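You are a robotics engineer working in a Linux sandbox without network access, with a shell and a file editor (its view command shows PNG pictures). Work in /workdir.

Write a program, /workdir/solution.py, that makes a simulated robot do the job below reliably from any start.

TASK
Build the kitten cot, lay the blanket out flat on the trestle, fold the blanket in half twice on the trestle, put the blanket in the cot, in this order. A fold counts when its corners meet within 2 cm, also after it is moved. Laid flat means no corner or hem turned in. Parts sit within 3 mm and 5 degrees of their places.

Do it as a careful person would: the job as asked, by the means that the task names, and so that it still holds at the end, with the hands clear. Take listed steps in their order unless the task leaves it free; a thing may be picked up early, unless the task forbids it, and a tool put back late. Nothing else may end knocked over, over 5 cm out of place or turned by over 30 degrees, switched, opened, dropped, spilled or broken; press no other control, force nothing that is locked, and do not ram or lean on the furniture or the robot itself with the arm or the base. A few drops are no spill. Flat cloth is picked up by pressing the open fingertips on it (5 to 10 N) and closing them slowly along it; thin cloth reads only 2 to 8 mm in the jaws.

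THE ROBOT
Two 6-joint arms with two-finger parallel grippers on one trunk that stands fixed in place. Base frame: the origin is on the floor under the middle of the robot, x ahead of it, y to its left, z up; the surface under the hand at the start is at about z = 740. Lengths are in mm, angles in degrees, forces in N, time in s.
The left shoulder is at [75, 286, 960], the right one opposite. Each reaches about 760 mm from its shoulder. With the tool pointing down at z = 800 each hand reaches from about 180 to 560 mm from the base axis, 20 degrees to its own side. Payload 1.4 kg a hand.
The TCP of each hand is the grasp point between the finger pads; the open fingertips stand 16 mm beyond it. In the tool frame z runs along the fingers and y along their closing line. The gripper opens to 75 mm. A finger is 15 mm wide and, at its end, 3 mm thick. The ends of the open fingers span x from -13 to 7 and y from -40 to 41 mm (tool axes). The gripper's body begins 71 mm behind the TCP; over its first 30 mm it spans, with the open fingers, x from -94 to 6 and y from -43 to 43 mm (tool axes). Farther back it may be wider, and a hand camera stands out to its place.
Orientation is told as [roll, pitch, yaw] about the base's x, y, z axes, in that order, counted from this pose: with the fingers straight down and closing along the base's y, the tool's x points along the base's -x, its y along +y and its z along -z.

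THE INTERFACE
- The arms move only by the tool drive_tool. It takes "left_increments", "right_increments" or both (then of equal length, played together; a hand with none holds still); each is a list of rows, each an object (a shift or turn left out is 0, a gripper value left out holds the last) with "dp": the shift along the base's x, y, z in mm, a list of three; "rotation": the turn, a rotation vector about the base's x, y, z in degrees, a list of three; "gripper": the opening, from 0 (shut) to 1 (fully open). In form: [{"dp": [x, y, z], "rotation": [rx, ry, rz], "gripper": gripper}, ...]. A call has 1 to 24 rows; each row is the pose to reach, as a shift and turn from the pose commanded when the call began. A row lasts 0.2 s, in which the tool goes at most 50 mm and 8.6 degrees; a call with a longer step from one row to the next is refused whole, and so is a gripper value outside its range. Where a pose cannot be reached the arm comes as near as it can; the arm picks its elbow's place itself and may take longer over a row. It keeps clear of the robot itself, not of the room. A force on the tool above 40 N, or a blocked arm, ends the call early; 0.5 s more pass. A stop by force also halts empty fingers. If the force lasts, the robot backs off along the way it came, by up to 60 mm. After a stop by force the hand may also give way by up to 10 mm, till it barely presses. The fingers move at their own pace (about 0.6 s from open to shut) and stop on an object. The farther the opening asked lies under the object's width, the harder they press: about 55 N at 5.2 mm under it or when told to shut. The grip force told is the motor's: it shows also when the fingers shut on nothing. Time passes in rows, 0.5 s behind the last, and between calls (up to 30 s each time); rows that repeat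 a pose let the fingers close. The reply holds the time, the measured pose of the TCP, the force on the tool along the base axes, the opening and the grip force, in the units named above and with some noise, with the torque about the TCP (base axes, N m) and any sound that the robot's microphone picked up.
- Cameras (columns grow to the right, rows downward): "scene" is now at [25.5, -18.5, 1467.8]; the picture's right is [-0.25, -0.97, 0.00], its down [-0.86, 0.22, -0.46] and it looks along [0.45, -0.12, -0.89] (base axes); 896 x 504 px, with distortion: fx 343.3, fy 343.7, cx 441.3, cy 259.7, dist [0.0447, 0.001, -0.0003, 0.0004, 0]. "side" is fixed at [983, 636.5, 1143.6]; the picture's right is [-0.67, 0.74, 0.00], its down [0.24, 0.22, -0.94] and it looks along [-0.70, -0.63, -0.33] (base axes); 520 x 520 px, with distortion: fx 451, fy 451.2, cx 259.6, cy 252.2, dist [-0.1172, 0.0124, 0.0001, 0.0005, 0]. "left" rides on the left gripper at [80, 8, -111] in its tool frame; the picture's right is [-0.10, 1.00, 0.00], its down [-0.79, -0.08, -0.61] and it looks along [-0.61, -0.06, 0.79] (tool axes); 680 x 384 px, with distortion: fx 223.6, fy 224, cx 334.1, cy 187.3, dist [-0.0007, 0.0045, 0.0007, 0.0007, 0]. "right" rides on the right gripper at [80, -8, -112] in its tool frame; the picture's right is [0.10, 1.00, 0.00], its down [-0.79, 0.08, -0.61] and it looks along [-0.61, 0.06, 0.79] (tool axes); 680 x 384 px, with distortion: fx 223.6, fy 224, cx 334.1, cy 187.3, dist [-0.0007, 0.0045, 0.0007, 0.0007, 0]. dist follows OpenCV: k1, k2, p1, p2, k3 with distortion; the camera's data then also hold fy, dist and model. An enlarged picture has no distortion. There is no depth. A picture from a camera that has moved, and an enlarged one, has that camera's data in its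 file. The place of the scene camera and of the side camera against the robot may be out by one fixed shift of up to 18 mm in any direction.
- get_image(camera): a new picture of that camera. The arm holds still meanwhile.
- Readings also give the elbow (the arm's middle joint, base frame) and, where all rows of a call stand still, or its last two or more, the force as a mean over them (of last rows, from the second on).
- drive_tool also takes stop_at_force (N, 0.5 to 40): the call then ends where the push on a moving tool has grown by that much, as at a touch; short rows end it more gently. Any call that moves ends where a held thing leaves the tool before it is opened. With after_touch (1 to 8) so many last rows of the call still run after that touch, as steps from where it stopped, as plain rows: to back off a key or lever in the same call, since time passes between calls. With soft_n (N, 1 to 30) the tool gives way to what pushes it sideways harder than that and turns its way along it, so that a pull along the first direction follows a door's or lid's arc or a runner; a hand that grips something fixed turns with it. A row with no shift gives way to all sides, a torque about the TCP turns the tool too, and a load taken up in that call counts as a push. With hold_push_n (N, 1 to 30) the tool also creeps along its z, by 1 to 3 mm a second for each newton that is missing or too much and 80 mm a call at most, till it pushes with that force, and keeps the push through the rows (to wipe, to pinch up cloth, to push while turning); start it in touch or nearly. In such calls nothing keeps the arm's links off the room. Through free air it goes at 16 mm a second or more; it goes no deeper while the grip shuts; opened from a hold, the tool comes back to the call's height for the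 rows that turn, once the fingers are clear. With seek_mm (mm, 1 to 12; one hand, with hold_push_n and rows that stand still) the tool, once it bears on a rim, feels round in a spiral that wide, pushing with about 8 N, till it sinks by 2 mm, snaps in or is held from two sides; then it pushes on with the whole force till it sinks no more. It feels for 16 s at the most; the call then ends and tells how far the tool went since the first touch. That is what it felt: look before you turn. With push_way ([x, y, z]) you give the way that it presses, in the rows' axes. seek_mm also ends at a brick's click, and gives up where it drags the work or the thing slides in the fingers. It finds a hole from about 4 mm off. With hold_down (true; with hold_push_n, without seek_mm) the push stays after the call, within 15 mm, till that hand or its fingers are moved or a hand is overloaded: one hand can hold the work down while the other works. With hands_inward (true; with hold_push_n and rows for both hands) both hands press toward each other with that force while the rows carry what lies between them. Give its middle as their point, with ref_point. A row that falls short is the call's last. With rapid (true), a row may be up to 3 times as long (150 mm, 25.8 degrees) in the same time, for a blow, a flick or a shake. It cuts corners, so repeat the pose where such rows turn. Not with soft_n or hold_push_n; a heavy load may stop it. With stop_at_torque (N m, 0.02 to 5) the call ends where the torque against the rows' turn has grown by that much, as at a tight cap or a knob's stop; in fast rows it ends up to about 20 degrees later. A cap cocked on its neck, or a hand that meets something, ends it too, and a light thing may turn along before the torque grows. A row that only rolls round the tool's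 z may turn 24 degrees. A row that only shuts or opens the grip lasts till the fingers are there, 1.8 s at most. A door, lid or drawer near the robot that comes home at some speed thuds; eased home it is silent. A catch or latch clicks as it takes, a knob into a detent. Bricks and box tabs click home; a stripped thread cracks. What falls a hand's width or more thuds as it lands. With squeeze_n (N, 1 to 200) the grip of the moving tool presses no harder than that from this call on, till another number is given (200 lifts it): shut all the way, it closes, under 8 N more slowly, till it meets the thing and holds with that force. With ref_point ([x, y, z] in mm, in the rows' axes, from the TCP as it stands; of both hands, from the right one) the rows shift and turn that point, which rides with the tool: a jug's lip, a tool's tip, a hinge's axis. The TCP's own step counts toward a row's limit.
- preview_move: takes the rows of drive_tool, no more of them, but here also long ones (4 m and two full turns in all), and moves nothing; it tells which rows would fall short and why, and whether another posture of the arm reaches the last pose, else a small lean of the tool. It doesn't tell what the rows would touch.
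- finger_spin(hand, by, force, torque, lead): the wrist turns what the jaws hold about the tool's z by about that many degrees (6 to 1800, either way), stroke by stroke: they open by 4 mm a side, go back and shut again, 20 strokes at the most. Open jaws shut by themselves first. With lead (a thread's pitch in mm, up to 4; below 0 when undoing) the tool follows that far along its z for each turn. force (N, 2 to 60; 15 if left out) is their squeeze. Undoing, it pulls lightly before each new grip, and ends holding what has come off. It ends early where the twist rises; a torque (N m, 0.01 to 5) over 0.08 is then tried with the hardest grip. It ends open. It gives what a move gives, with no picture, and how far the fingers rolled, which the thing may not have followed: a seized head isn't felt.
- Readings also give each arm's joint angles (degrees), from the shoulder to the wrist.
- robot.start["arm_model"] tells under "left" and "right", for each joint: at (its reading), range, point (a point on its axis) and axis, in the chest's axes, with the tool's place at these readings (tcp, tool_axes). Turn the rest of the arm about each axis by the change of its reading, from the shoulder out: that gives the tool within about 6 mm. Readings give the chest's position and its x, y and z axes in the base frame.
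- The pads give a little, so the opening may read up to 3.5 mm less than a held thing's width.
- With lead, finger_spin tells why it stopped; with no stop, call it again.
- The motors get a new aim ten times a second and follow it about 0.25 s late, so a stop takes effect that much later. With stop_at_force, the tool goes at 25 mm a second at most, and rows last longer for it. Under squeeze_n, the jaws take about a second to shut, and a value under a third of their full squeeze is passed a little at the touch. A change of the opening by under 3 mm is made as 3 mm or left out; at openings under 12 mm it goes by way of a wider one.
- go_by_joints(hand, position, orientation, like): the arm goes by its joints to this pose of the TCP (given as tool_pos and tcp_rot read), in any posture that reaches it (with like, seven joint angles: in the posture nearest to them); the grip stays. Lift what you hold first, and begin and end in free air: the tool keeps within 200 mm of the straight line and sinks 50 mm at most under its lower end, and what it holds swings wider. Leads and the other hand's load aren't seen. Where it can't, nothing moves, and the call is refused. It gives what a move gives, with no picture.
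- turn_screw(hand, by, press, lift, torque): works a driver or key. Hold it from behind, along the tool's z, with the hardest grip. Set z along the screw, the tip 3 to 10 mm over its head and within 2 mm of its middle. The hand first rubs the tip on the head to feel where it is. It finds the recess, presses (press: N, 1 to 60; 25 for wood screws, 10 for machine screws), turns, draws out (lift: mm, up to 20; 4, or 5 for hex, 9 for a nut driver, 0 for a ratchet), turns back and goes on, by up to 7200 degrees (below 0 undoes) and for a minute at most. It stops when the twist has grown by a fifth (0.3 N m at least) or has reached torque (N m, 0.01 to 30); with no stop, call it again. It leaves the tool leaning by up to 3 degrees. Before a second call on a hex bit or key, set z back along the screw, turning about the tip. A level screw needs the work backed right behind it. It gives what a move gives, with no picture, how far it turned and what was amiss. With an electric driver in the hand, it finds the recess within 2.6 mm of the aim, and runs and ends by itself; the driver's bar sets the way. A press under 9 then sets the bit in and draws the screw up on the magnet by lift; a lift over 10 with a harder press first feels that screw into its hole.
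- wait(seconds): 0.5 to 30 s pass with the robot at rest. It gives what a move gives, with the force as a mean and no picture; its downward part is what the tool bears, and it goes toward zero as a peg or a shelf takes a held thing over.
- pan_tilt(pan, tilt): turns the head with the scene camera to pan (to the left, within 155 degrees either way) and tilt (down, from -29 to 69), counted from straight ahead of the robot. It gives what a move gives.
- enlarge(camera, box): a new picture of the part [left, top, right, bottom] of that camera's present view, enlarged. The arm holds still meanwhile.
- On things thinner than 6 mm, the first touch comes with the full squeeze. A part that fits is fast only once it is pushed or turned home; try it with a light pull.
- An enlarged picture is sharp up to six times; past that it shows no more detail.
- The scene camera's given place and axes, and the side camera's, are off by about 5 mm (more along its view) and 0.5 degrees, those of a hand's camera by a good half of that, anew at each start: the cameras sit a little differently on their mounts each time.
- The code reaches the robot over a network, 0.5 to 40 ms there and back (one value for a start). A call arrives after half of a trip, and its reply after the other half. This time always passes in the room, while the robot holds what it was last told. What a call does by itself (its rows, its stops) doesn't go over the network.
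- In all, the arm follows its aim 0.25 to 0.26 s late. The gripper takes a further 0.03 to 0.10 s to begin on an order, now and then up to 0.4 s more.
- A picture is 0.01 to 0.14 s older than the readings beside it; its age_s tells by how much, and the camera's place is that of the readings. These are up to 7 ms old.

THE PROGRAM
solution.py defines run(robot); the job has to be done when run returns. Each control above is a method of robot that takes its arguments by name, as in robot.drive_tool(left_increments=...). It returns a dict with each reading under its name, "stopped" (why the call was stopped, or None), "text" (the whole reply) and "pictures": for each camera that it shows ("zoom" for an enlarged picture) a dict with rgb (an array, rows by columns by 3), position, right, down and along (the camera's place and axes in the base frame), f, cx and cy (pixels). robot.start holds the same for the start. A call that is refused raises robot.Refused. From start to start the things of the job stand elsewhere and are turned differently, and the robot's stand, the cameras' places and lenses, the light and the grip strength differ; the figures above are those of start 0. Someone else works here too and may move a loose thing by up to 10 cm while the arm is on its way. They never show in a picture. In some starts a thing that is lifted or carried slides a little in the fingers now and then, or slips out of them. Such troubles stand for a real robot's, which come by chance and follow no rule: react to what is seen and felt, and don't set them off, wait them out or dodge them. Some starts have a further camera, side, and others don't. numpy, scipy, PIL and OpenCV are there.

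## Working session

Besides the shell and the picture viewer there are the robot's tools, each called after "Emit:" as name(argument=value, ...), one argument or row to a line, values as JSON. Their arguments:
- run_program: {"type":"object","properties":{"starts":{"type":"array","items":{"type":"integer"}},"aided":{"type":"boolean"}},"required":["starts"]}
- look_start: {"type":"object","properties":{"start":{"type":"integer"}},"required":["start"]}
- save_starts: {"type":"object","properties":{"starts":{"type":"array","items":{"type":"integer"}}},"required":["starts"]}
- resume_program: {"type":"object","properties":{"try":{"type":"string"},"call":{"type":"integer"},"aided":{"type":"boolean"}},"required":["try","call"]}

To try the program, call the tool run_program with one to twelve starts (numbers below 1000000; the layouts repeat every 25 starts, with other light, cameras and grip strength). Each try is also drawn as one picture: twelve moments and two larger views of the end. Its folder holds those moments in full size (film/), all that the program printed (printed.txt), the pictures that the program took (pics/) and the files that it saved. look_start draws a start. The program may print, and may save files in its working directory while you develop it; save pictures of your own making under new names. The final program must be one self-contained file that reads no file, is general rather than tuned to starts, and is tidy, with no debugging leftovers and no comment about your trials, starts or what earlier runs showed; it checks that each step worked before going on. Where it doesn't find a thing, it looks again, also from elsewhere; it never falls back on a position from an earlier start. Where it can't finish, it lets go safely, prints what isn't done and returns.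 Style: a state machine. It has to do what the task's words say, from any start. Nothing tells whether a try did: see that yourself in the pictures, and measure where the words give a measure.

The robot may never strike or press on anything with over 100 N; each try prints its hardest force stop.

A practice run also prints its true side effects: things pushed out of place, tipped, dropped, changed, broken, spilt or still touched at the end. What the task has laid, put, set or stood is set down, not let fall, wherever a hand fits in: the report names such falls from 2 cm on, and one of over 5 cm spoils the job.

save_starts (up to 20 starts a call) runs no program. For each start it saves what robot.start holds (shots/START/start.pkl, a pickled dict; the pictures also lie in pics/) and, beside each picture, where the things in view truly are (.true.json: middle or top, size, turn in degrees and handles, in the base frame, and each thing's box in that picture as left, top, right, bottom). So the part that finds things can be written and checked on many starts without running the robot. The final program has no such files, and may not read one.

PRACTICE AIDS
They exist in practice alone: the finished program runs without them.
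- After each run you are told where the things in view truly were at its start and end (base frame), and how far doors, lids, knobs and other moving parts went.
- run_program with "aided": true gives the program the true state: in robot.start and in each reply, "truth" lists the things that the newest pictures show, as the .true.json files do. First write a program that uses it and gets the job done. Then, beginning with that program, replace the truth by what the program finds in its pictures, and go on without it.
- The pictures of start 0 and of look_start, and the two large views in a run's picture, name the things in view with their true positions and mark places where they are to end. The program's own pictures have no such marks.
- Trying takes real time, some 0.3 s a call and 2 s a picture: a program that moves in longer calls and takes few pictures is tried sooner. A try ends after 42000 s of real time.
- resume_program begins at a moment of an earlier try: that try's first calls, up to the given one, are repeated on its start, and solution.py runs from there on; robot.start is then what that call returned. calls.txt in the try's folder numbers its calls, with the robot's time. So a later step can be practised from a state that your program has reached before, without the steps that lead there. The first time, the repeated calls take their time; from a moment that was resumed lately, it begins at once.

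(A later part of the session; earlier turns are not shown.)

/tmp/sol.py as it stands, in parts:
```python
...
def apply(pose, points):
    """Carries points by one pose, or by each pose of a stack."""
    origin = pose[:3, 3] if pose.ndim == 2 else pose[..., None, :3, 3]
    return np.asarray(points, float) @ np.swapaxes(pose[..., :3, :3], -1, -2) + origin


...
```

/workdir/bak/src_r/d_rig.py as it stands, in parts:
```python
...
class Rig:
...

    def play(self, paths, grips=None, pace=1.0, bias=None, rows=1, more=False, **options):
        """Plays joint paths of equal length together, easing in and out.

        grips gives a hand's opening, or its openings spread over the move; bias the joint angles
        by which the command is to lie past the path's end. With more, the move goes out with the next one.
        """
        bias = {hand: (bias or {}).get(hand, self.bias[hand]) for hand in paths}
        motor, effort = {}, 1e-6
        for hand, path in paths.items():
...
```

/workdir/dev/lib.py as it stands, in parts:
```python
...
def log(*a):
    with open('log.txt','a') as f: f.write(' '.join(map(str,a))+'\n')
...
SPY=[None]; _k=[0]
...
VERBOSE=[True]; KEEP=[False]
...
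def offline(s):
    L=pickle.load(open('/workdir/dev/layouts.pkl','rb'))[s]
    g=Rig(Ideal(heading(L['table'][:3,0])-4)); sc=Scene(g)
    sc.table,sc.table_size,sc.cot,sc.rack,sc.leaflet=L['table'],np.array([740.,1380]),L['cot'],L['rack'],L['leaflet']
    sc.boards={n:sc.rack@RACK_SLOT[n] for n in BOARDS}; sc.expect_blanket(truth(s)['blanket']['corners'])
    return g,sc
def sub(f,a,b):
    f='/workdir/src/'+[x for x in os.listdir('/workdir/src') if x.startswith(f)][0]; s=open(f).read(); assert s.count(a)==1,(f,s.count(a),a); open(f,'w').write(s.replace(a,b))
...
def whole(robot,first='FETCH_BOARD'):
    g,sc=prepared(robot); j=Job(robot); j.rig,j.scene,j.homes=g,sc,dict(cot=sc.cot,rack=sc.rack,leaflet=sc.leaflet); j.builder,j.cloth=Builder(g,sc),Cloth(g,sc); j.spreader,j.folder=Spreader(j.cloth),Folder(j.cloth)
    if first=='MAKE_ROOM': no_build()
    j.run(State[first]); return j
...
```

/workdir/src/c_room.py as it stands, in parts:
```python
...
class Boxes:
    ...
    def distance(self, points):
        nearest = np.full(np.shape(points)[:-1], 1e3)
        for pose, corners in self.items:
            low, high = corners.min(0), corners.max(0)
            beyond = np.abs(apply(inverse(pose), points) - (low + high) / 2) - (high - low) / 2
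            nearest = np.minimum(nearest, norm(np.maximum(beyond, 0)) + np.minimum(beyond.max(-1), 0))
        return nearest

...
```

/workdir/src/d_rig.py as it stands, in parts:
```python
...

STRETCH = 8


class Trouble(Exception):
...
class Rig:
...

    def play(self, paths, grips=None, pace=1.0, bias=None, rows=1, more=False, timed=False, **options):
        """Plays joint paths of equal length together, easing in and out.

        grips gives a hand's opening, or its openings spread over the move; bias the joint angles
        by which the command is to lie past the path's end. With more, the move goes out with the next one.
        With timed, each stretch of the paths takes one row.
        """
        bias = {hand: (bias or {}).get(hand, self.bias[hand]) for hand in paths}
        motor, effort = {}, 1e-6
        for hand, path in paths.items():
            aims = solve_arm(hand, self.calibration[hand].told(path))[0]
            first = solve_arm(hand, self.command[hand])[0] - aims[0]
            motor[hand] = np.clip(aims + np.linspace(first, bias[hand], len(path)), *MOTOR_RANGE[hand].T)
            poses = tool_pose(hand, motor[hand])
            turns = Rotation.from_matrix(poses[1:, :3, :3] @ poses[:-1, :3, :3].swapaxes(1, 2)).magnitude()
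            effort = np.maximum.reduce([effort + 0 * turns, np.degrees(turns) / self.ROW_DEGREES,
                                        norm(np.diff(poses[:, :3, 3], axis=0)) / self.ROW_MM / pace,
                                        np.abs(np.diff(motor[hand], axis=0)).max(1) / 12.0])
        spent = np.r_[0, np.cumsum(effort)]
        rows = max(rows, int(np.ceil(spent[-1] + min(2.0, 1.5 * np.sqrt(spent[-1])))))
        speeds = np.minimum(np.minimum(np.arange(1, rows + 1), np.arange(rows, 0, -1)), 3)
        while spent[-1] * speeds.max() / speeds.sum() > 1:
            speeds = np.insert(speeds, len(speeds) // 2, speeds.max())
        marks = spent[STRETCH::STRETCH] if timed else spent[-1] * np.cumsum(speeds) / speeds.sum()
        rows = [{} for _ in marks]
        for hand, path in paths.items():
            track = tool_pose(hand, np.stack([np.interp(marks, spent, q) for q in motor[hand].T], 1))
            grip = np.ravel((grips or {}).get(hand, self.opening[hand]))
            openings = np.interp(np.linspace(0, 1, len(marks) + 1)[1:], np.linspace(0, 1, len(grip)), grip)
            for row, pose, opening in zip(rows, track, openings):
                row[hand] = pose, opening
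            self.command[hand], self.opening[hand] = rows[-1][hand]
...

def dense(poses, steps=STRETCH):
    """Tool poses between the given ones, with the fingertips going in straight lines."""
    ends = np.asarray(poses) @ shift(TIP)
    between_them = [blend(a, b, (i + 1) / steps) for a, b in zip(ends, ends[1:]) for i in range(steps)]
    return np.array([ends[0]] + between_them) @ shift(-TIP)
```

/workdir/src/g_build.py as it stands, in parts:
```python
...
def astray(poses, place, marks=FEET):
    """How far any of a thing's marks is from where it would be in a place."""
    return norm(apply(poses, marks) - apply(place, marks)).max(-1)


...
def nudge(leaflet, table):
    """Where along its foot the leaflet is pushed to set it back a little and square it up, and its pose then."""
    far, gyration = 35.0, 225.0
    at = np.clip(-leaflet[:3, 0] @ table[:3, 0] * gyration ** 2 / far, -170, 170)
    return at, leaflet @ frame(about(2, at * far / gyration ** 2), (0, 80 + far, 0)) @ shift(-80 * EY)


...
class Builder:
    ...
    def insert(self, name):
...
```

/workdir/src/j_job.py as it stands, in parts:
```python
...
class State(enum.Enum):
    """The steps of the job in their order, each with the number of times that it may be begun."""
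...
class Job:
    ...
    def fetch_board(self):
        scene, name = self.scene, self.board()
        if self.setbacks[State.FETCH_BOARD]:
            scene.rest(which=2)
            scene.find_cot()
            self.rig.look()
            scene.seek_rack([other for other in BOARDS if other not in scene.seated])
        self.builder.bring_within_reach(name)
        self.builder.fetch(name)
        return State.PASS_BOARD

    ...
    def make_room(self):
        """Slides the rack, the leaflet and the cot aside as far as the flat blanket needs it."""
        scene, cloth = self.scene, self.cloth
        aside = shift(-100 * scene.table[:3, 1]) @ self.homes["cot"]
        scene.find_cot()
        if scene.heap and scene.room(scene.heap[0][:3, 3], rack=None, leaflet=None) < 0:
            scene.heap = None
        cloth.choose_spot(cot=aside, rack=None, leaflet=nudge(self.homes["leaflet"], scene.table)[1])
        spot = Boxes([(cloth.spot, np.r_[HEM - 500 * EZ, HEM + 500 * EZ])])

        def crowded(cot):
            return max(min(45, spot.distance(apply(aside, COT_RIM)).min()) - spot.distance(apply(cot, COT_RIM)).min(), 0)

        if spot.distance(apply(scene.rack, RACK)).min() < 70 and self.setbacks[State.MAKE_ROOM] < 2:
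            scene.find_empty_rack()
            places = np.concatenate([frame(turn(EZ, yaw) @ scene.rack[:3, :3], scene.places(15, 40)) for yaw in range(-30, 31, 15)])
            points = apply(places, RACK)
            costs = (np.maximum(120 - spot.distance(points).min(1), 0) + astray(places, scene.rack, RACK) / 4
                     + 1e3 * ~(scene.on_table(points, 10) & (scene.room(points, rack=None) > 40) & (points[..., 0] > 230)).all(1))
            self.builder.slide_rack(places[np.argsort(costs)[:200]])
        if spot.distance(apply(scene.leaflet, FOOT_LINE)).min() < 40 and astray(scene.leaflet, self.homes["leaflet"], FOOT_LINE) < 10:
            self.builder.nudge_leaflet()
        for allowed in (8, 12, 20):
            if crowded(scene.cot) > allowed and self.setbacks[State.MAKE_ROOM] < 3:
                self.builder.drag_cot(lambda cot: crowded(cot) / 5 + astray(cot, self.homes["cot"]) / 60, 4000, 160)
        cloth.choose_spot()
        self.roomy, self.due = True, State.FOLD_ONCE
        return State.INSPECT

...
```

```bash
cd /workdir; sed -n 105,461p src/e_survey.py
```

```text
def turning(points, span):
    """By how many degrees a closed line turns left over a span of points on either side."""
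    before, after = points - np.roll(points, span, 0), np.roll(points, -span, 0) - points
    return np.degrees(np.arctan2(np.cross(before, after)[:, 2], (before * after).sum(1)))


def enclosed(points):
    return np.cross(points, np.roll(points, -1, 0))[:, 2].sum() / 2


class Scene:
    """Where the things of the job are, as far as they have been seen."""

    def __init__(self, rig):
        self.rig = rig
        self.table = self.table_size = self.cot = self.leaflet = self.rack = self.heap = None
        self.boards, self.seated, self.sightings = {}, [], {hand: [] for hand in HANDS}
        self.body = Boxes((shift(12 * EX), part) for part in BODY)

    def boxes(self, *left_out):
        items = [(pose, np.concatenate(BOARDS[name])) for name, pose in self.boards.items() if name not in left_out]
        if self.cot is not None and "cot" not in left_out:
            items += [(self.cot, part) for part in COT_BOXES]
        if self.heap is not None and "blanket" not in left_out:
            items.append(self.heap)
        if self.rack is not None and "rack" not in left_out:
            items.append((self.rack, RACK))
        if self.leaflet is not None and "leaflet" not in left_out:
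            items.append((self.leaflet @ frame(turn(EX, -26.6)), block((-210, 210), (0, 110), (0, 297))))
        return self.body + Boxes(items + ([] if "table" in left_out else TABLE_TOP.items))

    def room(self, points, **moved):
        """How far points on the trestle are from the things that stand on it, some of which may be thought of as moved."""
        things = ((moved.get(name, getattr(self, name)), part) for name, part in (("cot", COT_RIM), ("rack", RACK), ("leaflet", LEAFLET[0])))
        return Boxes((pose, np.r_[part - 500 * EZ, part + 500 * EZ]) for pose, part in things if pose is not None).distance(points)

    def rest(self, hands=HANDS, which=0):
        self.rig.travel({hand: rest_pose(hand, which) for hand in hands}, self.boxes())

    def step_aside(self, hands, points):
        """Moves arms as little as it takes for the head camera to see the points."""
        rig, goals = self.rig, {}
        for hand in hands:
            if sight(rig.view.eye, points, rig.balls(hand)).min() > 12:
                continue
            now = rig.posture(hand)
            joints = np.array([(SIDE[hand] * swing, *bends, 0, np.clip(now[5] + SIDE[hand] * swing - now[0], -100, 100))
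                               for swing in range(-40, 146, 5)
                               for bends in ((-12, 110, 70), (10, 95, 65), (35, 60, 70), (60, 30, 60))], float)
            balls = arm_balls(hand, joints)
            costs = (np.abs(joints - now).max(1) + 6 * np.maximum(15 - sight(rig.view.eye, points, balls).min(1), 0)
                     + 1e3 * (np.minimum(clearance(balls, self.boxes()), between(balls, rig.balls(OTHER[hand]))) < 35))
            goals[hand] = tool_pose(hand, joints[np.argmin(costs)])
        if goals:
            rig.travel(goals, self.boxes())

    def make_way(self, hand, poses):
        """Takes the other arm out of the way of a hand that is to go to these poses."""
        rig = self.rig
        balls = arm_balls(hand, solve_arm(hand, np.asarray(poses))[0], load=rig.load[hand])
        for which in (2, 0):
            if between(balls, rig.balls(OTHER[hand])).min() < 80:
                self.rest([OTHER[hand]], which)

    def close_up(self, subjects, points, camera="scene"):
        """A close-up of some things, in which the robot and the other boards count as hidden."""
        rig = self.rig
        picture = rig.close_up(points, 8, camera)
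        solids = [apply(pose, part * (1.02, 1.6, 1.03)) for name, pose in self.boards.items() if name not in subjects
                  for part in BOARDS[name]]
        for hand in HANDS:
            if "cot" in subjects and len(rig.load[hand]):
                solids.append(apply(rig.pose(hand), rig.load[hand][:, None, :3] + block(*[(-8, 8)] * 3)).reshape(-1, 3))
            picture.hidden |= shade(picture, arm_balls(hand, rig.joints(hand), rig.gap(hand)), 3 if hand == camera else 9)
        picture.hidden |= fill(picture, solids + ([] if camera in HANDS else [BEAM + 3 * EX]))
        return picture

    def view_from(self, hand, name, pose):
        """Views of a board over the cot by a hand's camera, whose place is taken from the cot."""
        solids = [apply(pose, part) for part in BOARDS[name]]
        picture = self.close_up([name], np.concatenate([apply(self.cot, COT_RIM), *solids]), hand)
        seen, support = fit_shape([(picture, wooden(picture), COT)], self.cot, (25, 8), (1, 6), solids, 1.0)
        trace("view", support, (inverse(self.cot) @ seen)[:3, 3], turn_vector((inverse(self.cot) @ seen)[:3, :3]))
        if support < 0.5:
            return []
        picture.pose = self.cot @ inverse(seen) @ picture.pose
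        face = [part[part[:, 1] * apply(inverse(pose), picture.eye)[1] > 0] for part in BOARDS[name]]
        return [(picture, looks(picture), parts) for parts in (face, BOARDS[name])]

    def see_board(self, name, guess, loose, lookout=None):
        """The pose of a board near a guess, or None; a second view may come from the lookout hand."""
        picture = self.close_up([name], apply(guess, np.concatenate(BOARDS[name])))
        picture.hidden |= fill(picture, [apply(pose, solid) for pose, solid in ((self.rack, RACK), (self.leaflet, LEAFLET[0]))
                                         if pose is not None])
        views = [(picture, colourless(picture), BOARDS[name])] + (self.view_from(lookout, name, guess) if lookout else [])
        sides = [apply(self.cot, part) for part in COT_BOXES[1:]]
        for picture, _, _ in views:
            picture.hidden |= fill(picture, [side for side in sides if apply(inverse(guess), side)[:, 2].max() > 0
                                             and guess[2, 3] < TABLE_Z + POST_TOP + 25])
        pose, support = fit_shape(views, guess, (24, 6), loose, swelling=1.0)
        trace("board", name, support, (inverse(guess) @ pose)[:3, 3], turn_vector((inverse(guess) @ pose)[:3, :3]), board=name, pose=inverse(self.cot) @ pose, show=(picture, BOARDS[name], pose))
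        return pose if support > (0.7 if len(views) > 1 else 0.55) else None

    def balance_colours(self):
        """Scales the colours so that the robot's own grey beam has none."""
        view = self.rig.view
        pixels = view.pixels(block(np.linspace(60, 135, 12), np.linspace(-200, 200, 40), [900]))
        colour = np.median(sample(cv2.blur(view.rgb, (5, 5)), pixels[view.shows(pixels, 3)]), 0)
        if np.isfinite(colour).all():
            self.rig.gains = self.rig.gains * np.clip(colour[1] / colour, 0.8, 1.25)

    def find_table(self, view):
        top = largest(opened(colour_masks(view)["green"], 5), 0.06)
        if top.sum() < 0.04 * top.size:
            return False
        rim = np.concatenate(cv2.findContours(top.view(np.uint8), cv2.RETR_EXTERNAL, cv2.CHAIN_APPROX_NONE)[0])
        centre, size, angle = cv2.minAreaRect(view.on_level(rim[:, 0], TABLE_Z)[:, :2].astype(np.float32))
        angle += 90 * (size[0] > size[1])
        angle += 180 * (toward(angle)[:2] @ centre < 0)
        self.table, self.table_size = frame(turn(EZ, angle), at_height(centre, TABLE_Z)), np.sort(size)
        return True

    def face_table(self):
        """Turns the head to the trestle, where it then stays."""
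        rig = self.rig
        for pan in (None, 0, 50, -50):
            if pan is not None:
                rig.reading = rig.robot.pan_tilt(pan=pan, tilt=55)
            if self.find_table(rig.look()):
                ahead = unit(at_height(self.table[:3, 3], 0)) + self.table[:3, 0]
                rig.reading = rig.robot.pan_tilt(pan=float(heading(ahead)) - 4, tilt=55)
                if self.find_table(rig.look()):
                    return
        raise Unseen("the trestle is not in sight")

    def places(self, step, inset):
        x, y = self.table_size / 2 - inset
        return apply(self.table, block(np.arange(-x, x, step), np.arange(-y, y, step), [0]))

    def evidence(self, colour, against, hidden=()):
        """+1 where the head camera shows a colour, -1 where it shows one that speaks against it, else 0."""
        view = self.rig.view
        masks = colour_masks(view)
        unseen = fill(view, [BEAM, *hidden])
        for hand in HANDS:
            unseen |= shade(view, self.rig.balls(hand), 6)
            shoulder, elbow = arm_points(hand, self.rig.joints(hand))[0][:2]
            unseen |= shade(view, (np.linspace(shoulder, elbow, 8), np.full(8, 40)))
        return (masks[colour].astype(np.float32) - np.any([masks[name] for name in ("green", "lawn", *against)], 0)) * ~unseen

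    def behind_leaflet(self):
        return [] if self.leaflet is None else [apply(self.leaflet, LEAFLET[0] * (1.04, 1.1, 1.03) + (0, -8, 0))]

    def expect_cot(self, pose):
        self.cot = pose
        self.boards.update({name: pose @ SEATS[name] for name in self.seated})

    def find_cot(self):
        """Measures the cot where it is expected, or else searches the trestle for it."""
        best = 0.5, None
        for guess in (self.cot, None):
            if guess is None:
                guess, _ = search_shape(self.rig.look(), COT, self.evidence("wood", () if self.seated else ("white", "cloth"), self.behind_leaflet()),
                                        self.places(30, 120), np.arange(0, 180, 10))
                old = self.table[:3, 0] if self.cot is None else self.cot[:3, 1]
                guess = guess @ frame(turn(EZ, 180 * (guess[:3, 1] @ old < 0)))
            picture = self.close_up(("cot", *self.seated), apply(guess, np.concatenate(COT)))
            for reach in (30, 50):
                boards = [apply(guess @ SEATS[name], part * (1.02, 1.6, 1.03)) for name in self.seated for part in BOARDS[name]]
                guess, support = fit_shape([(picture, wooden(picture), COT)], guess, (reach, 10),
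                                           (2, 20) if self.cot is None else STANDING, boards)
                trace("cot", guess[:3, 3], heading(guess[:3, 0]), support)
                best = max(best, (support, guess), key=lambda found: found[0])
                if support > 0.8:
                    return self.expect_cot(guess)
        if best[1] is None:
            raise Unseen("the cot is not in sight")
        self.expect_cot(best[1])

    def level_camera(self):
        """Corrects the head camera so that the cot stands level on the trestle."""
        rig = self.rig
        change = shift(rig.view.eye) @ frame(turn(np.degrees(np.cross(self.cot[:3, 2], EZ)))) @ shift(-rig.view.eye)
        change = shift(0, 0, TABLE_Z - (change @ self.cot)[2, 3]) @ change
        rig.correction, rig.view.pose, self.cot = (change @ pose for pose in (rig.correction, rig.view.pose, self.cot))

    def find_leaflet(self):
        view = self.rig.view
        yaws = heading(self.table[:3, 0]) - 90 + np.arange(-48, 49, 8)
        pose, score = search_shape(view, LEAFLET, self.evidence("white", ["cloth"]), self.places(25, 130), yaws)
        if score > 0.4:
            pose, support = fit_shape([(view, colourless(view), LEAFLET)], pose, (40, 12), STANDING)
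            trace("leaflet", pose[:3, 3], heading(pose[:3, 0]), score, support)
            self.leaflet = pose

    def find_rack(self, names):
        """Finds the rack by the boards that still stand in it."""
        parts = [apply(RACK_SLOT[name], part) for name in names for part in BOARDS[name]]
        hidden = [apply(pose, part) for name, pose in self.boards.items() if name not in names for part in BOARDS[name]]
        view = self.rig.view
        evidence = self.evidence("white", ["cloth"], hidden + self.behind_leaflet())
        evidence *= fill(view, [apply(self.table, block(*[(-s / 2 + 8, s / 2 - 8) for s in self.table_size], [0]))])
        places = self.places(14, 60)
        near = cv2.dilate(opened(evidence > 0, 2).view(np.uint8), np.ones((31, 31), np.uint8))
        places = places[sample(near, view.pixels(places + 50 * EZ)) > 0]
        if not len(places):
            return False
        pose, score = search_shape(view, parts, evidence, places, np.arange(0, 360, 6))
        picture = self.rig.close_up(apply(pose, np.concatenate(parts)), 8)
        pose, support = fit_shape([(picture, colourless(picture), parts)], pose, (14, 5), ((0.2, 0.2, 4), (15, 15, 1)))
        trace("rack", pose[:3, 3], heading(pose[:3, 0]), score, support)
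        if support > 0.55:
            self.rack = pose
            self.boards.update({name: pose @ RACK_SLOT[name] for name in names})
        return support > 0.55

    def seek_rack(self, names):
        for which in range(len(RESTS)):
            if which:
                self.rest(which=which)
                self.rig.look()
            if self.find_rack(names):
                return
        raise Unseen("the boards are not in sight")

    def find_empty_rack(self):
        """Measures the empty rack where it was last seen, or else searches around that place."""
        self.step_aside(HANDS, apply(self.rack, RACK))
        for guess in (self.rack, None):
            if guess is None:
                places = self.places(14, 40)
                guess, _ = search_shape(self.rig.look(), EMPTY_RACK, self.evidence("wood", ("white", "cloth"), [apply(self.cot, np.concatenate(COT))]),
                                        places[norm(places - self.rack[:3, 3]) < 260], heading(self.rack[:3, 0]) + np.arange(-80, 81, 10))
            picture = self.close_up(["rack"], apply(guess, RACK * (1.4, 1.6, 1)))
            guess, support = fit_shape([(picture, wooden(picture), EMPTY_RACK)], guess, (24, 8), STANDING)
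            trace("empty rack", guess[:3, 3], heading(guess[:3, 0]), support)
            if support > 0.45:
                self.rack = guess
                return
        raise Unseen("the rack is not in sight")

    def see_hand(self, hand, reach):
        """The pose of a hand as the head camera sees it, or None."""
        rig = self.rig
        pose = rig.pose(hand)
        parts, rest = gripper_shape(hand, rig.gap(hand))
        picture = rig.close_up(apply(pose, np.concatenate(parts)), 16)
        pose, support = fit_shape([(picture, dark_grey(picture), parts)], pose, (reach,), (3, 8),
                                  [apply(pose, part) for part in rest])
        pose, support = fit_shape([(picture, dark_grey(picture), parts)], pose, (reach / 2, 5), (3, 8),
                                  [apply(pose, part) for part in rest])
        trace("hand", hand, pose[:3, 3] - rig.pose(hand)[:3, 3], support)
        return pose if support > 0.65 else None

    def showing_postures(self, hand, count):
        """Varied postures over the work in which the head camera sees the fingers and the hand's camera."""
        rig, eye, rng = self.rig, self.rig.view.eye, np.random.default_rng(count)
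        spots = apply(self.table, rng.uniform((-330, -480, 60), (60, 420, 230), (40000, 3)))
        turns = Rotation.from_euler("xyz", rng.uniform(-1, 1, (len(spots), 3)) * (50, 60, 130), True).as_matrix()
        poses = frame(turns @ DOWN, spots)
        joints, slack = rig.solve(hand, poses)
        joints, poses = joints[slack > 12], poses[slack > 12]
        marks = apply(poses, HAND_MARKS)
        behind = eye + (marks - eye) * (eye[2] - TABLE_Z) / (eye[2] - marks[..., 2:])
        facing = np.einsum("nij,ni->nj", poses[:, :3, :3], unit(eye - poses[:, :3, 3]))
        centres, radii = arm_balls(hand, joints, fingers=False)
        joints = joints[self.on_table(behind, 40).all(1)
                        & ((behind[..., 0] > 240) | (np.abs(behind[..., 1]) > 620)).all(1)
                        & (facing[:, 2] > -0.75) & (np.abs(facing[:, 1]) < 0.75)
                        & (sight(eye, behind, (centres[:, :-2], radii[:-2])).min(1) > 22)
                        & (sight(eye, behind, rig.balls(OTHER[hand])).min(1) > 30)
                        & (clearance(arm_balls(hand, joints), self.boxes()) > 40)]
        spread = np.c_[joints[:, 3:] * (1, 1, 0.5), tool_pose(hand, joints)[:, :3, 3] / 3]
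        chosen = [np.argmin(norm(spread - spread.mean(0)))]
        while len(chosen) < count:
            nearest = np.min([norm(spread - spread[i]) for i in chosen], 0)
            chosen.append(np.argsort(nearest)[int(0.97 * len(nearest))])
        trace("postures", hand, len(joints))
        tour = [rig.joints(hand)]
        while chosen:
            tour.append(joints[chosen.pop(int(np.argmin(np.abs(joints[chosen] - tour[-1]).max(1))))])
        return tour[1:]

    def check_hand(self, hand, reach=14):
        """Adds a sighting of a hand, if there is one to be had, and refits its arm's calibration."""
        rig, seen = self.rig, self.see_hand(hand, reach)
        if seen is None:
            return
        marks = apply(seen, HAND_MARKS)
        self.sightings[hand].append((rig.told(hand), marks))
        told, marks = map(np.array, zip(*self.sightings[hand]))
        rays = unit(marks - rig.view.eye)

        def misses(values):
            error = apply(tool_pose(hand, Calibration(hand, values).joints(told)), HAND_MARKS) - marks - 3.0 * rays
            error -= 0.7 * rays * (error * rays).sum(-1, keepdims=True)
            return np.r_[np.ravel(error / (1 + (error / 3) ** 2) ** 0.25) / 1.5, values / Calibration.SPREAD]

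        fit = optimize.least_squares(misses, rig.calibration[hand].values, x_scale=Calibration.SPREAD)
        trace("calibration", hand, len(told), fit.x[:9], fit.cost)
        aim = rig.calibration[hand].told(rig.posture(hand))
        rig.calibration[hand] = Calibration(hand, fit.x)
        rig.goal[hand] = tool_pose(hand, rig.calibration[hand].joints(aim))

    def calibrate(self):
        """Shows each hand to the head camera in several postures."""
        rig = self.rig
        for hand in HANDS:
            for count in (7, 10):
                if len(self.sightings[hand]) < 5:
                    for posture in self.showing_postures(hand, count):
                        rig.travel({hand: tool_pose(hand, posture)}, self.boxes(), {hand: 75}, more=True)
                        rig.stay([hand])
                        self.check_hand(hand, 40 if len(self.sightings[hand]) < 3 else 20)
            if len(self.sightings[hand]) < 4:
                raise Trouble("the %s hand was not seen well enough" % hand)
            self.rest([hand], 2)
        offset = np.mean([rig.calibration[hand].values[:3] for hand in HANDS], 0)
        self.body = Boxes((shift(offset), part) for part in BODY)

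    def find_blanket(self):
        """The blanket's outline, from a close-up of where it was or else from a search of the trestle."""
        rig = self.rig
        for search in (self.heap is None, True):
            if search:
                around = Outline(rig.look(), self.on_table).points
            else:
                around = apply(self.heap[0], self.heap[1] * (1, 1, 0))
            picture = rig.close_up(around, 14)
            outline = Outline(picture, self.on_table, search)
            if len(outline.points) and picture.shows(picture.pixels(outline.points), 3).all():
                break
        self.expect_blanket(outline.points)
        return outline

    def expect_blanket(self, points):
        centre, size, angle = cv2.minAreaRect(np.asarray(points)[:, :2].astype(np.float32))
        self.heap = (frame(turn(EZ, angle), at_height(centre, TABLE_Z)),
                     block(*[(-s / 2, s / 2) for s in size], (0, 75)))

    def on_table(self, points, inset=0.0):
        return (np.abs(apply(inverse(self.table), points)[..., :2]) < self.table_size / 2 - inset).all(-1)

    def survey(self):
        self.balance_colours()
        self.rest()
        self.face_table()
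        self.find_cot()
        self.level_camera()
        self.find_table(self.rig.view)
        self.find_leaflet()
        self.find_blanket()
        self.seek_rack(list(BOARDS))
        self.rest(which=2)
        self.calibrate()
```

```bash
cd /workdir; cat > /tmp/e.py <<'EOF'
import sys; sys.path.insert(0,'/workdir/dev')
from lib import *
sub('d',"more=False, timed=False, **options","more=False, **options")
sub('d',"        With timed, each stretch of the paths takes one row.\n","")
sub('d',"spent[STRETCH::STRETCH] if timed else spent[-1] * np.cumsum","spent[-1] * np.cumsum")
sub('d',"STRETCH = 8\n\n","")
sub('d',"steps=STRETCH","steps=8")
sub('j',"        if self.setbacks[State.FETCH_BOARD]:\n","        if self.setbacks[State.FETCH_BOARD] or name not in scene.boards:\n")
sub('j','leaflet=nudge(self.homes["leaflet"], scene.table)[1])','leaflet=None if leaflet is None else nudge(leaflet, scene.table)[1])')
sub('j',"        scene, cloth = self.scene, self.cloth\n        aside",'        scene, cloth, leaflet = self.scene, self.cloth, self.homes["leaflet"]\n        aside')
sub('j','        if spot.distance(apply(scene.leaflet, FOOT_LINE)).min() < 40 and astray(scene.leaflet, self.homes["leaflet"], FOOT_LINE) < 10:','        if leaflet is not None and spot.distance(apply(leaflet, FOOT_LINE)).min() < 40 and astray(scene.leaflet, leaflet, FOOT_LINE) < 10:')
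EOF
python3 /tmp/e.py; grep -n "STRETCH" src/*.py dev/lib.py dev/t2.py; head -8 src/d_rig.py
cat > solution.py <<'EOF'
import sys; sys.path.insert(0,'/workdir/dev')
from lib import *
@guard
def run(robot):
    VERBOSE[0]=False; CAP[0]=900
    tidy=Job.tidy_up
    Job.tidy_up=lambda j:State.INSPECT if SPY[0].t<700 else tidy(j)
    whole(robot); log('END')
EOF
cat dev/res.sh; cat dev/budget.py
```

```text
# ---------------------------------------------------------------- the robot


class Trouble(Exception):
    """A step did not work out."""

for d in runs/$1_start*; do echo -n "${d#runs/} "; grep -hE "FOLD[012CV]|TROUBLE|EXC" $d/log.txt | grep -v halt | sed -E "s/, /,/g; s/FOLD0 .*/F0/; s/\[[0-9 ]+\] //; s/FOLDV //; s/'//g; s/TROUBLE (.{0,50}).*/!\1/; s/,[0-9]+\]/]/g" | uniq -w5 | sed 's/FOLD/F/' | tr '\n' ' '; echo; done
import sys,glob,re,ast,numpy as np
np.set_printoptions(precision=1,suppress=True,linewidth=170)
for run in sys.argv[1:]:
    rows=[]
    for f in sorted(glob.glob(f'/workdir/runs/{run}_start*/log.txt')):
        V={};A=None
        for l in open(f):
            if l.startswith('FOLDV'): V.update(ast.literal_eval(l[6:].strip()))
            g=[ast.literal_eval(x) for x in re.findall(r'\[-?\d+, -?\d+, -?\d+\]',l)]
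            if l.startswith('FOLD1'): A,B=g; s1=l.split(']')[0][6:]
            if l.startswith('FOLD2') and A:
                d=np.subtract(g[1],g[2])
                if abs(d).max()<50:
                    rows.append((A[0],B[0],d[0],A[0]+d[0],B[0]+d[0]))
                    if len(sys.argv)<4: print(f.split('/')[3],s1,'A',A,'B',B,l.split(']')[0][6:],g,'d',d,'sum',A[0]+d[0],{k:v for k,v in V.items() if k not in('swing','left','rslant')})
                A=None
    if rows: print(run,len(rows),'A B d A+d B+d',np.mean(rows,0),np.std(rows,0))
```

Emit:
run_program(
  starts=[200,201,202,204,205,207,209,210,211,212,213,214],
  aided=true,
)

```text
start 200: the program ran to its end; ended at 1115 s after 614 calls; force stops 0; side effects: none; picture: runs/126_start200/film.png
truly, at the start (base frame, mm): headboard middle [354.0, 291.0, 820.0], turned 15.0 degrees; footboard middle [367.0, 243.0, 781.0], turned 15.0 degrees; blanket middle [349.0, -56.0, 763.0], its own corners [[323.0, 18.0, 747.0], [434.0, 46.0, 752.0], [327.0, -59.0, 794.0], [191.0, -143.0, 743.0]], 22% lying open; trestle top [530.0, 0.0, 740.0], turned -90.0 degrees; cot top [385.0, -420.0, 768.0], turned -90.0 degrees; board rack middle [361.0, 267.0, 753.0], turned 15.0 degrees; kitten cot middle [385.0, -420.0, 782.0], turned -90.0 degrees; cot leaflet middle [740.0, 116.0, 873.0], turned -100.0 degrees
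truly, at the end (base frame, mm): headboard middle [572.0, -284.0, 843.0], turned -90.0 degrees; footboard middle [227.0, -285.0, 803.0], turned -90.0 degrees; blanket middle [412.0, -295.0, 780.0], its own corners [[513.0, -417.0, 792.0], [515.0, -409.0, 771.0], [493.0, -409.0, 803.0], [499.0, -419.0, 804.0]], 26% lying open; trestle top [530.0, 0.0, 740.0], turned -90.0 degrees; cot top [400.0, -285.0, 768.0], turned -90.0 degrees; kitten cot middle [400.0, -285.0, 782.0], turned -90.0 degrees; cot leaflet middle [772.0, 119.0, 873.0], turned -95.0 degrees

start 201: the program ran to its end; ended at 760 s after 431 calls; force stops 0; side effects: none; picture: runs/126_start201/film.png
truly, at the start (base frame, mm): headboard middle [470.0, 336.0, 820.0], turned 25.0 degrees; footboard middle [492.0, 290.0, 781.0], turned 25.0 degrees; blanket middle [458.0, -65.0, 763.0], its own corners [[430.0, 16.0, 743.0], [577.0, 16.0, 752.0], [407.0, -172.0, 749.0], [282.0, -104.0, 743.0]], 25% lying open; trestle top [580.0, -50.0, 740.0], turned -90.0 degrees; cot top [435.0, -470.0, 768.0], turned -90.0 degrees; board rack middle [481.0, 313.0, 753.0], turned 25.0 degrees; kitten cot middle [435.0, -470.0, 782.0], turned -90.0 degrees
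truly, at the end (base frame, mm): headboard middle [618.0, -465.0, 843.0], turned -87.0 degrees; footboard middle [274.0, -480.0, 803.0], turned -88.0 degrees; blanket middle [457.0, -476.0, 779.0], its own corners [[558.0, -579.0, 789.0], [558.0, -600.0, 794.0], [560.0, -591.0, 776.0], [551.0, -583.0, 771.0]], 26% lying open; trestle top [580.0, -50.0, 740.0], turned -90.0 degrees; cot top [446.0, -473.0, 768.0], turned -87.0 degrees

start 202: the program ran to its end; ended at 371 s after 244 calls; force stops 5, the hardest at 43 N; side effects: none; picture: runs/126_start202/film.png
truly, at the start (base frame, mm): headboard middle [417.0, 280.0, 820.0], turned 17.0 degrees; footboard middle [431.0, 232.0, 781.0], turned 17.0 degrees; blanket middle [506.0, -104.0, 765.0], its own corners [[486.0, -22.0, 744.0], [596.0, -6.0, 753.0], [450.0, -110.0, 793.0], [344.0, -177.0, 743.0]], 21% lying open; trestle top [630.0, -100.0, 740.0], turned -90.0 degrees; cot top [485.0, -520.0, 768.0], turned -90.0 degrees; board rack middle [424.0, 256.0, 753.0], turned 17.0 degrees; kitten cot middle [485.0, -520.0, 782.0], turned -90.0 degrees
truly, at the end (base frame, mm): headboard middle [648.0, -526.0, 843.0], turned -77.0 degrees; footboard middle [308.0, -225.0, 744.0], turned -13.0 degrees; blanket middle [506.0, -104.0, 765.0], its own corners [[486.0, -22.0, 743.0], [596.0, -6.0, 753.0], [450.0, -110.0, 793.0], [344.0, -177.0, 743.0]], 21% lying open; trestle top [630.0, -100.0, 740.0], turned -90.0 degrees; cot top [480.0, -563.0, 768.0], turned -77.0 degrees

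start 204: the program ran to its end; ended at 333 s after 247 calls; force stops 0; side effects: none; picture: runs/126_start204/film.png
truly, at the start (base frame, mm): headboard middle [493.0, 247.0, 820.0], turned -26.0 degrees; footboard middle [471.0, 202.0, 781.0], turned -26.0 degrees; blanket middle [419.0, -7.0, 761.0], its own corners [[394.0, 79.0, 743.0], [541.0, 69.0, 753.0], [489.0, -196.0, 743.0], [244.0, -32.0, 743.0]], 30% lying open; trestle top [580.0, -50.0, 740.0], turned -90.0 degrees; cot top [435.0, -470.0, 768.0], turned -90.0 degrees; kitten cot middle [435.0, -470.0, 782.0], turned -90.0 degrees; board rack middle [482.0, 224.0, 753.0], turned -26.0 degrees
truly, at the end (base frame, mm): headboard middle [482.0, 116.0, 802.0], turned -9.0 degrees; footboard middle [473.0, 206.0, 781.0], turned -21.0 degrees; blanket middle [413.0, -1.0, 751.0], its own corners [[389.0, 81.0, 742.0], [526.0, 94.0, 752.0], [491.0, -197.0, 743.0], [240.0, -28.0, 743.0]], 31% lying open; trestle top [580.0, -50.0, 740.0], turned -90.0 degrees; cot top [476.0, -40.0, 772.0], turned 82.0 degrees

start 205: the program ran to its end; ended at 1127 s after 621 calls; force stops 0; side effects: none; picture: runs/126_start205/film.png
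truly, at the start (base frame, mm): headboard middle [437.0, 333.0, 820.0], turned 25.0 degrees; footboard middle [459.0, 287.0, 781.0], turned 25.0 degrees; blanket middle [459.0, 56.0, 764.0], its own corners [[414.0, 122.0, 743.0], [558.0, 147.0, 755.0], [442.0, 23.0, 809.0], [294.0, -7.0, 743.0]], 24% lying open; trestle top [580.0, 50.0, 740.0], turned -90.0 degrees; cot top [435.0, -370.0, 768.0], turned -90.0 degrees; board rack middle [448.0, 310.0, 753.0], turned 25.0 degrees; kitten cot middle [435.0, -370.0, 782.0], turned -90.0 degrees
truly, at the end (base frame, mm): headboard middle [606.0, -367.0, 843.0], turned -90.0 degrees; footboard middle [261.0, -364.0, 803.0], turned -91.0 degrees; blanket middle [441.0, -375.0, 781.0], its own corners [[530.0, -495.0, 777.0], [536.0, -493.0, 771.0], [535.0, -486.0, 790.0], [535.0, -494.0, 782.0]], 26% lying open; trestle top [580.0, 50.0, 740.0], turned -90.0 degrees; cot top [433.0, -366.0, 768.0], turned -90.0 degrees; board rack middle [449.0, 316.0, 753.0], turned 26.0 degrees; kitten cot middle [433.0, -366.0, 782.0], turned -90.0 degrees; cot leaflet middle [831.0, 231.0, 873.0], turned -95.0 degrees

start 207: the program ran to its end; ended at 1118 s after 586 calls; force stops 0; side effects: none; picture: runs/126_start207/film.png
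truly, at the start (base frame, mm): headboard middle [397.0, 224.0, 820.0], turned -14.0 degrees; footboard middle [384.0, 175.0, 781.0], turned -14.0 degrees; blanket middle [460.0, -151.0, 763.0], its own corners [[419.0, -65.0, 760.0], [515.0, -27.0, 756.0], [447.0, -177.0, 804.0], [308.0, -254.0, 743.0]], 24% lying open; trestle top [580.0, -150.0, 740.0], turned -90.0 degrees; cot top [435.0, -570.0, 768.0], turned -90.0 degrees; board rack middle [391.0, 199.0, 753.0], turned -14.0 degrees; kitten cot middle [435.0, -570.0, 782.0], turned -90.0 degrees
truly, at the end (base frame, mm): headboard middle [580.0, -523.0, 843.0], turned -77.0 degrees; footboard middle [245.0, -601.0, 803.0], turned -77.0 degrees; blanket middle [426.0, -21.0, 746.0], its own corners [[503.0, -281.0, 764.0], [499.0, -278.0, 743.0], [541.0, 231.0, 743.0], [538.0, 215.0, 749.0]], 51% lying open; trestle top [580.0, -150.0, 740.0], turned -90.0 degrees; cot top [413.0, -562.0, 768.0], turned -77.0 degrees; board rack middle [399.0, 408.0, 753.0], turned 1.0 degrees; kitten cot middle [413.0, -562.0, 782.0], turned -77.0 degrees; cot leaflet middle [810.0, -32.0, 873.0], turned -90.0 degrees

start 209: the program ran to its end; ended at 869 s after 484 calls; force stops 0; side effects: none; picture: runs/126_start209/film.png
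truly, at the start (base frame, mm): headboard middle [361.0, 245.0, 820.0], turned 12.0 degrees; footboard middle [371.0, 196.0, 781.0], turned 12.0 degrees; blanket middle [426.0, -222.0, 765.0], its own corners [[401.0, -138.0, 743.0], [542.0, -141.0, 745.0], [389.0, -215.0, 781.0], [243.0, -272.0, 744.0]], 22% lying open; trestle top [580.0, -150.0, 740.0], turned -90.0 degrees; cot top [435.0, -570.0, 768.0], turned -90.0 degrees; board rack middle [366.0, 221.0, 753.0], turned 12.0 degrees; kitten cot middle [435.0, -570.0, 782.0], turned -90.0 degrees
truly, at the end (base frame, mm): headboard middle [610.0, -560.0, 843.0], turned -88.0 degrees; footboard middle [267.0, -571.0, 831.0], turned -88.0 degrees; blanket middle [447.0, -573.0, 780.0], its own corners [[545.0, -693.0, 775.0], [545.0, -674.0, 797.0], [550.0, -681.0, 771.0], [546.0, -688.0, 771.0]], 26% lying open; trestle top [580.0, -150.0, 740.0], turned -90.0 degrees; cot top [438.0, -566.0, 768.0], turned -88.0 degrees

start 210: the program ran to its end; ended at 1050 s after 543 calls; force stops 0; side effects: none; picture: runs/126_start210/film.png
truly, at the start (base frame, mm): headboard middle [463.0, 463.0, 820.0], turned -6.0 degrees; footboard middle [457.0, 413.0, 781.0], turned -6.0 degrees; blanket middle [383.0, -77.0, 764.0], its own corners [[328.0, -23.0, 744.0], [468.0, 27.0, 755.0], [359.0, -96.0, 789.0], [228.0, -168.0, 743.0]], 23% lying open; trestle top [530.0, 0.0, 740.0], turned -90.0 degrees; cot top [385.0, -420.0, 768.0], turned -90.0 degrees; board rack middle [460.0, 438.0, 753.0], turned -6.0 degrees; kitten cot middle [385.0, -420.0, 782.0], turned -90.0 degrees
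truly, at the end (base frame, mm): headboard middle [580.0, -521.0, 843.0], turned -90.0 degrees; footboard middle [236.0, -521.0, 803.0], turned -90.0 degrees; blanket middle [443.0, -66.0, 745.0], its own corners [[568.0, 188.0, 743.0], [243.0, 177.0, 756.0], [276.0, -255.0, 755.0], [580.0, -325.0, 743.0]], 86% lying open; trestle top [530.0, 0.0, 740.0], turned -90.0 degrees; cot top [408.0, -522.0, 768.0], turned -90.0 degrees; kitten cot middle [408.0, -522.0, 782.0], turned -90.0 degrees; board rack middle [459.0, 435.0, 753.0], turned -6.0 degrees

start 211: the program ran to its end; ended at 773 s after 423 calls; force stops 0; side effects: none; picture: runs/126_start211/film.png
truly, at the start (base frame, mm): headboard middle [535.0, 256.0, 820.0], turned 7.0 degrees; footboard middle [541.0, 207.0, 781.0], turned 7.0 degrees; blanket middle [450.0, -88.0, 767.0], its own corners [[430.0, -6.0, 743.0], [568.0, -9.0, 749.0], [424.0, -54.0, 805.0], [267.0, -115.0, 743.0]], 20% lying open; trestle top [630.0, -100.0, 740.0], turned -90.0 degrees; cot top [485.0, -520.0, 768.0], turned -90.0 degrees; board rack middle [538.0, 232.0, 753.0], turned 7.0 degrees; kitten cot middle [485.0, -520.0, 782.0], turned -90.0 degrees
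truly, at the end (base frame, mm): headboard middle [646.0, -520.0, 843.0], turned -87.0 degrees; footboard middle [302.0, -535.0, 803.0], turned -88.0 degrees; blanket middle [485.0, -527.0, 780.0], its own corners [[578.0, -637.0, 788.0], [575.0, -656.0, 796.0], [581.0, -642.0, 776.0], [576.0, -632.0, 771.0]], 27% lying open; trestle top [630.0, -100.0, 740.0], turned -90.0 degrees; cot top [474.0, -528.0, 768.0], turned -87.0 degrees

start 212: the program ran to its end; ended at 1119 s after 620 calls; force stops 0; side effects: none; picture: runs/126_start212/film.png
truly, at the start (base frame, mm): headboard middle [432.0, 232.0, 820.0], turned 12.0 degrees; footboard middle [443.0, 183.0, 781.0], turned 12.0 degrees; blanket middle [467.0, -175.0, 764.0], its own corners [[423.0, -102.0, 755.0], [554.0, -69.0, 751.0], [430.0, -196.0, 776.0], [301.0, -252.0, 743.0]], 22% lying open; trestle top [630.0, -100.0, 740.0], turned -90.0 degrees; cot top [485.0, -520.0, 768.0], turned -90.0 degrees; board rack middle [437.0, 207.0, 753.0], turned 12.0 degrees; kitten cot middle [485.0, -520.0, 782.0], turned -90.0 degrees
truly, at the end (base frame, mm): headboard middle [657.0, -523.0, 843.0], turned -92.0 degrees; footboard middle [313.0, -510.0, 803.0], turned -92.0 degrees; blanket middle [489.0, -521.0, 780.0], its own corners [[585.0, -637.0, 771.0], [569.0, -652.0, 777.0], [579.0, -642.0, 785.0], [576.0, -638.0, 797.0]], 25% lying open; trestle top [630.0, -100.0, 740.0], turned -90.0 degrees; cot top [485.0, -517.0, 768.0], turned -92.0 degrees; board rack middle [436.0, 210.0, 753.0], turned 12.0 degrees; kitten cot middle [485.0, -517.0, 782.0], turned -92.0 degrees; cot leaflet middle [805.0, 35.0, 873.0], turned -85.0 degrees

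start 213: the program ran to its end; ended at 1014 s after 653 calls; force stops 0; side effects: none; picture: runs/126_start213/film.png
truly, at the start (base frame, mm): headboard middle [379.0, 435.0, 820.0], turned 20.0 degrees; footboard middle [396.0, 388.0, 781.0], turned 20.0 degrees; blanket middle [426.0, 14.0, 764.0], its own corners [[366.0, 67.0, 743.0], [500.0, 126.0, 754.0], [414.0, -8.0, 799.0], [269.0, -83.0, 743.0]], 23% lying open; cot top [435.0, -370.0, 768.0], turned -90.0 degrees; board rack middle [387.0, 411.0, 753.0], turned 20.0 degrees; kitten cot middle [435.0, -370.0, 782.0], turned -90.0 degrees
truly, at the end (base frame, mm): headboard middle [594.0, -365.0, 843.0], turned -90.0 degrees; footboard middle [250.0, -364.0, 803.0], turned -90.0 degrees; blanket middle [435.0, -370.0, 779.0], its own corners [[524.0, -498.0, 789.0], [522.0, -488.0, 791.0], [523.0, -485.0, 771.0], [517.0, -498.0, 783.0]], 26% lying open; trestle top [580.0, 50.0, 740.0], turned -90.0 degrees; cot top [422.0, -365.0, 768.0], turned -90.0 degrees

start 214: the program ran to its end; ended at 1013 s after 536 calls; force stops 0; side effects: none; picture: runs/126_start214/film.png
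truly, at the start (base frame, mm): headboard middle [433.0, 381.0, 820.0], turned 6.0 degrees; footboard middle [438.0, 331.0, 781.0], turned 6.0 degrees; blanket middle [411.0, -113.0, 765.0], its own corners [[376.0, -31.0, 760.0], [502.0, -15.0, 758.0], [389.0, -144.0, 819.0], [246.0, -182.0, 743.0]], 23% lying open; trestle top [580.0, -50.0, 740.0], turned -90.0 degrees; cot top [435.0, -470.0, 768.0], turned -90.0 degrees; board rack middle [435.0, 356.0, 753.0], turned 6.0 degrees; kitten cot middle [435.0, -470.0, 782.0], turned -90.0 degrees
truly, at the end (base frame, mm): headboard middle [603.0, -474.0, 843.0], turned -92.0 degrees; footboard middle [259.0, -460.0, 803.0], turned -92.0 degrees; blanket middle [438.0, -478.0, 780.0], its own corners [[512.0, -598.0, 804.0], [525.0, -606.0, 803.0], [524.0, -604.0, 789.0], [539.0, -589.0, 771.0]], 26% lying open; trestle top [580.0, -50.0, 740.0], turned -90.0 degrees; cot top [431.0, -468.0, 768.0], turned -92.0 degrees
```

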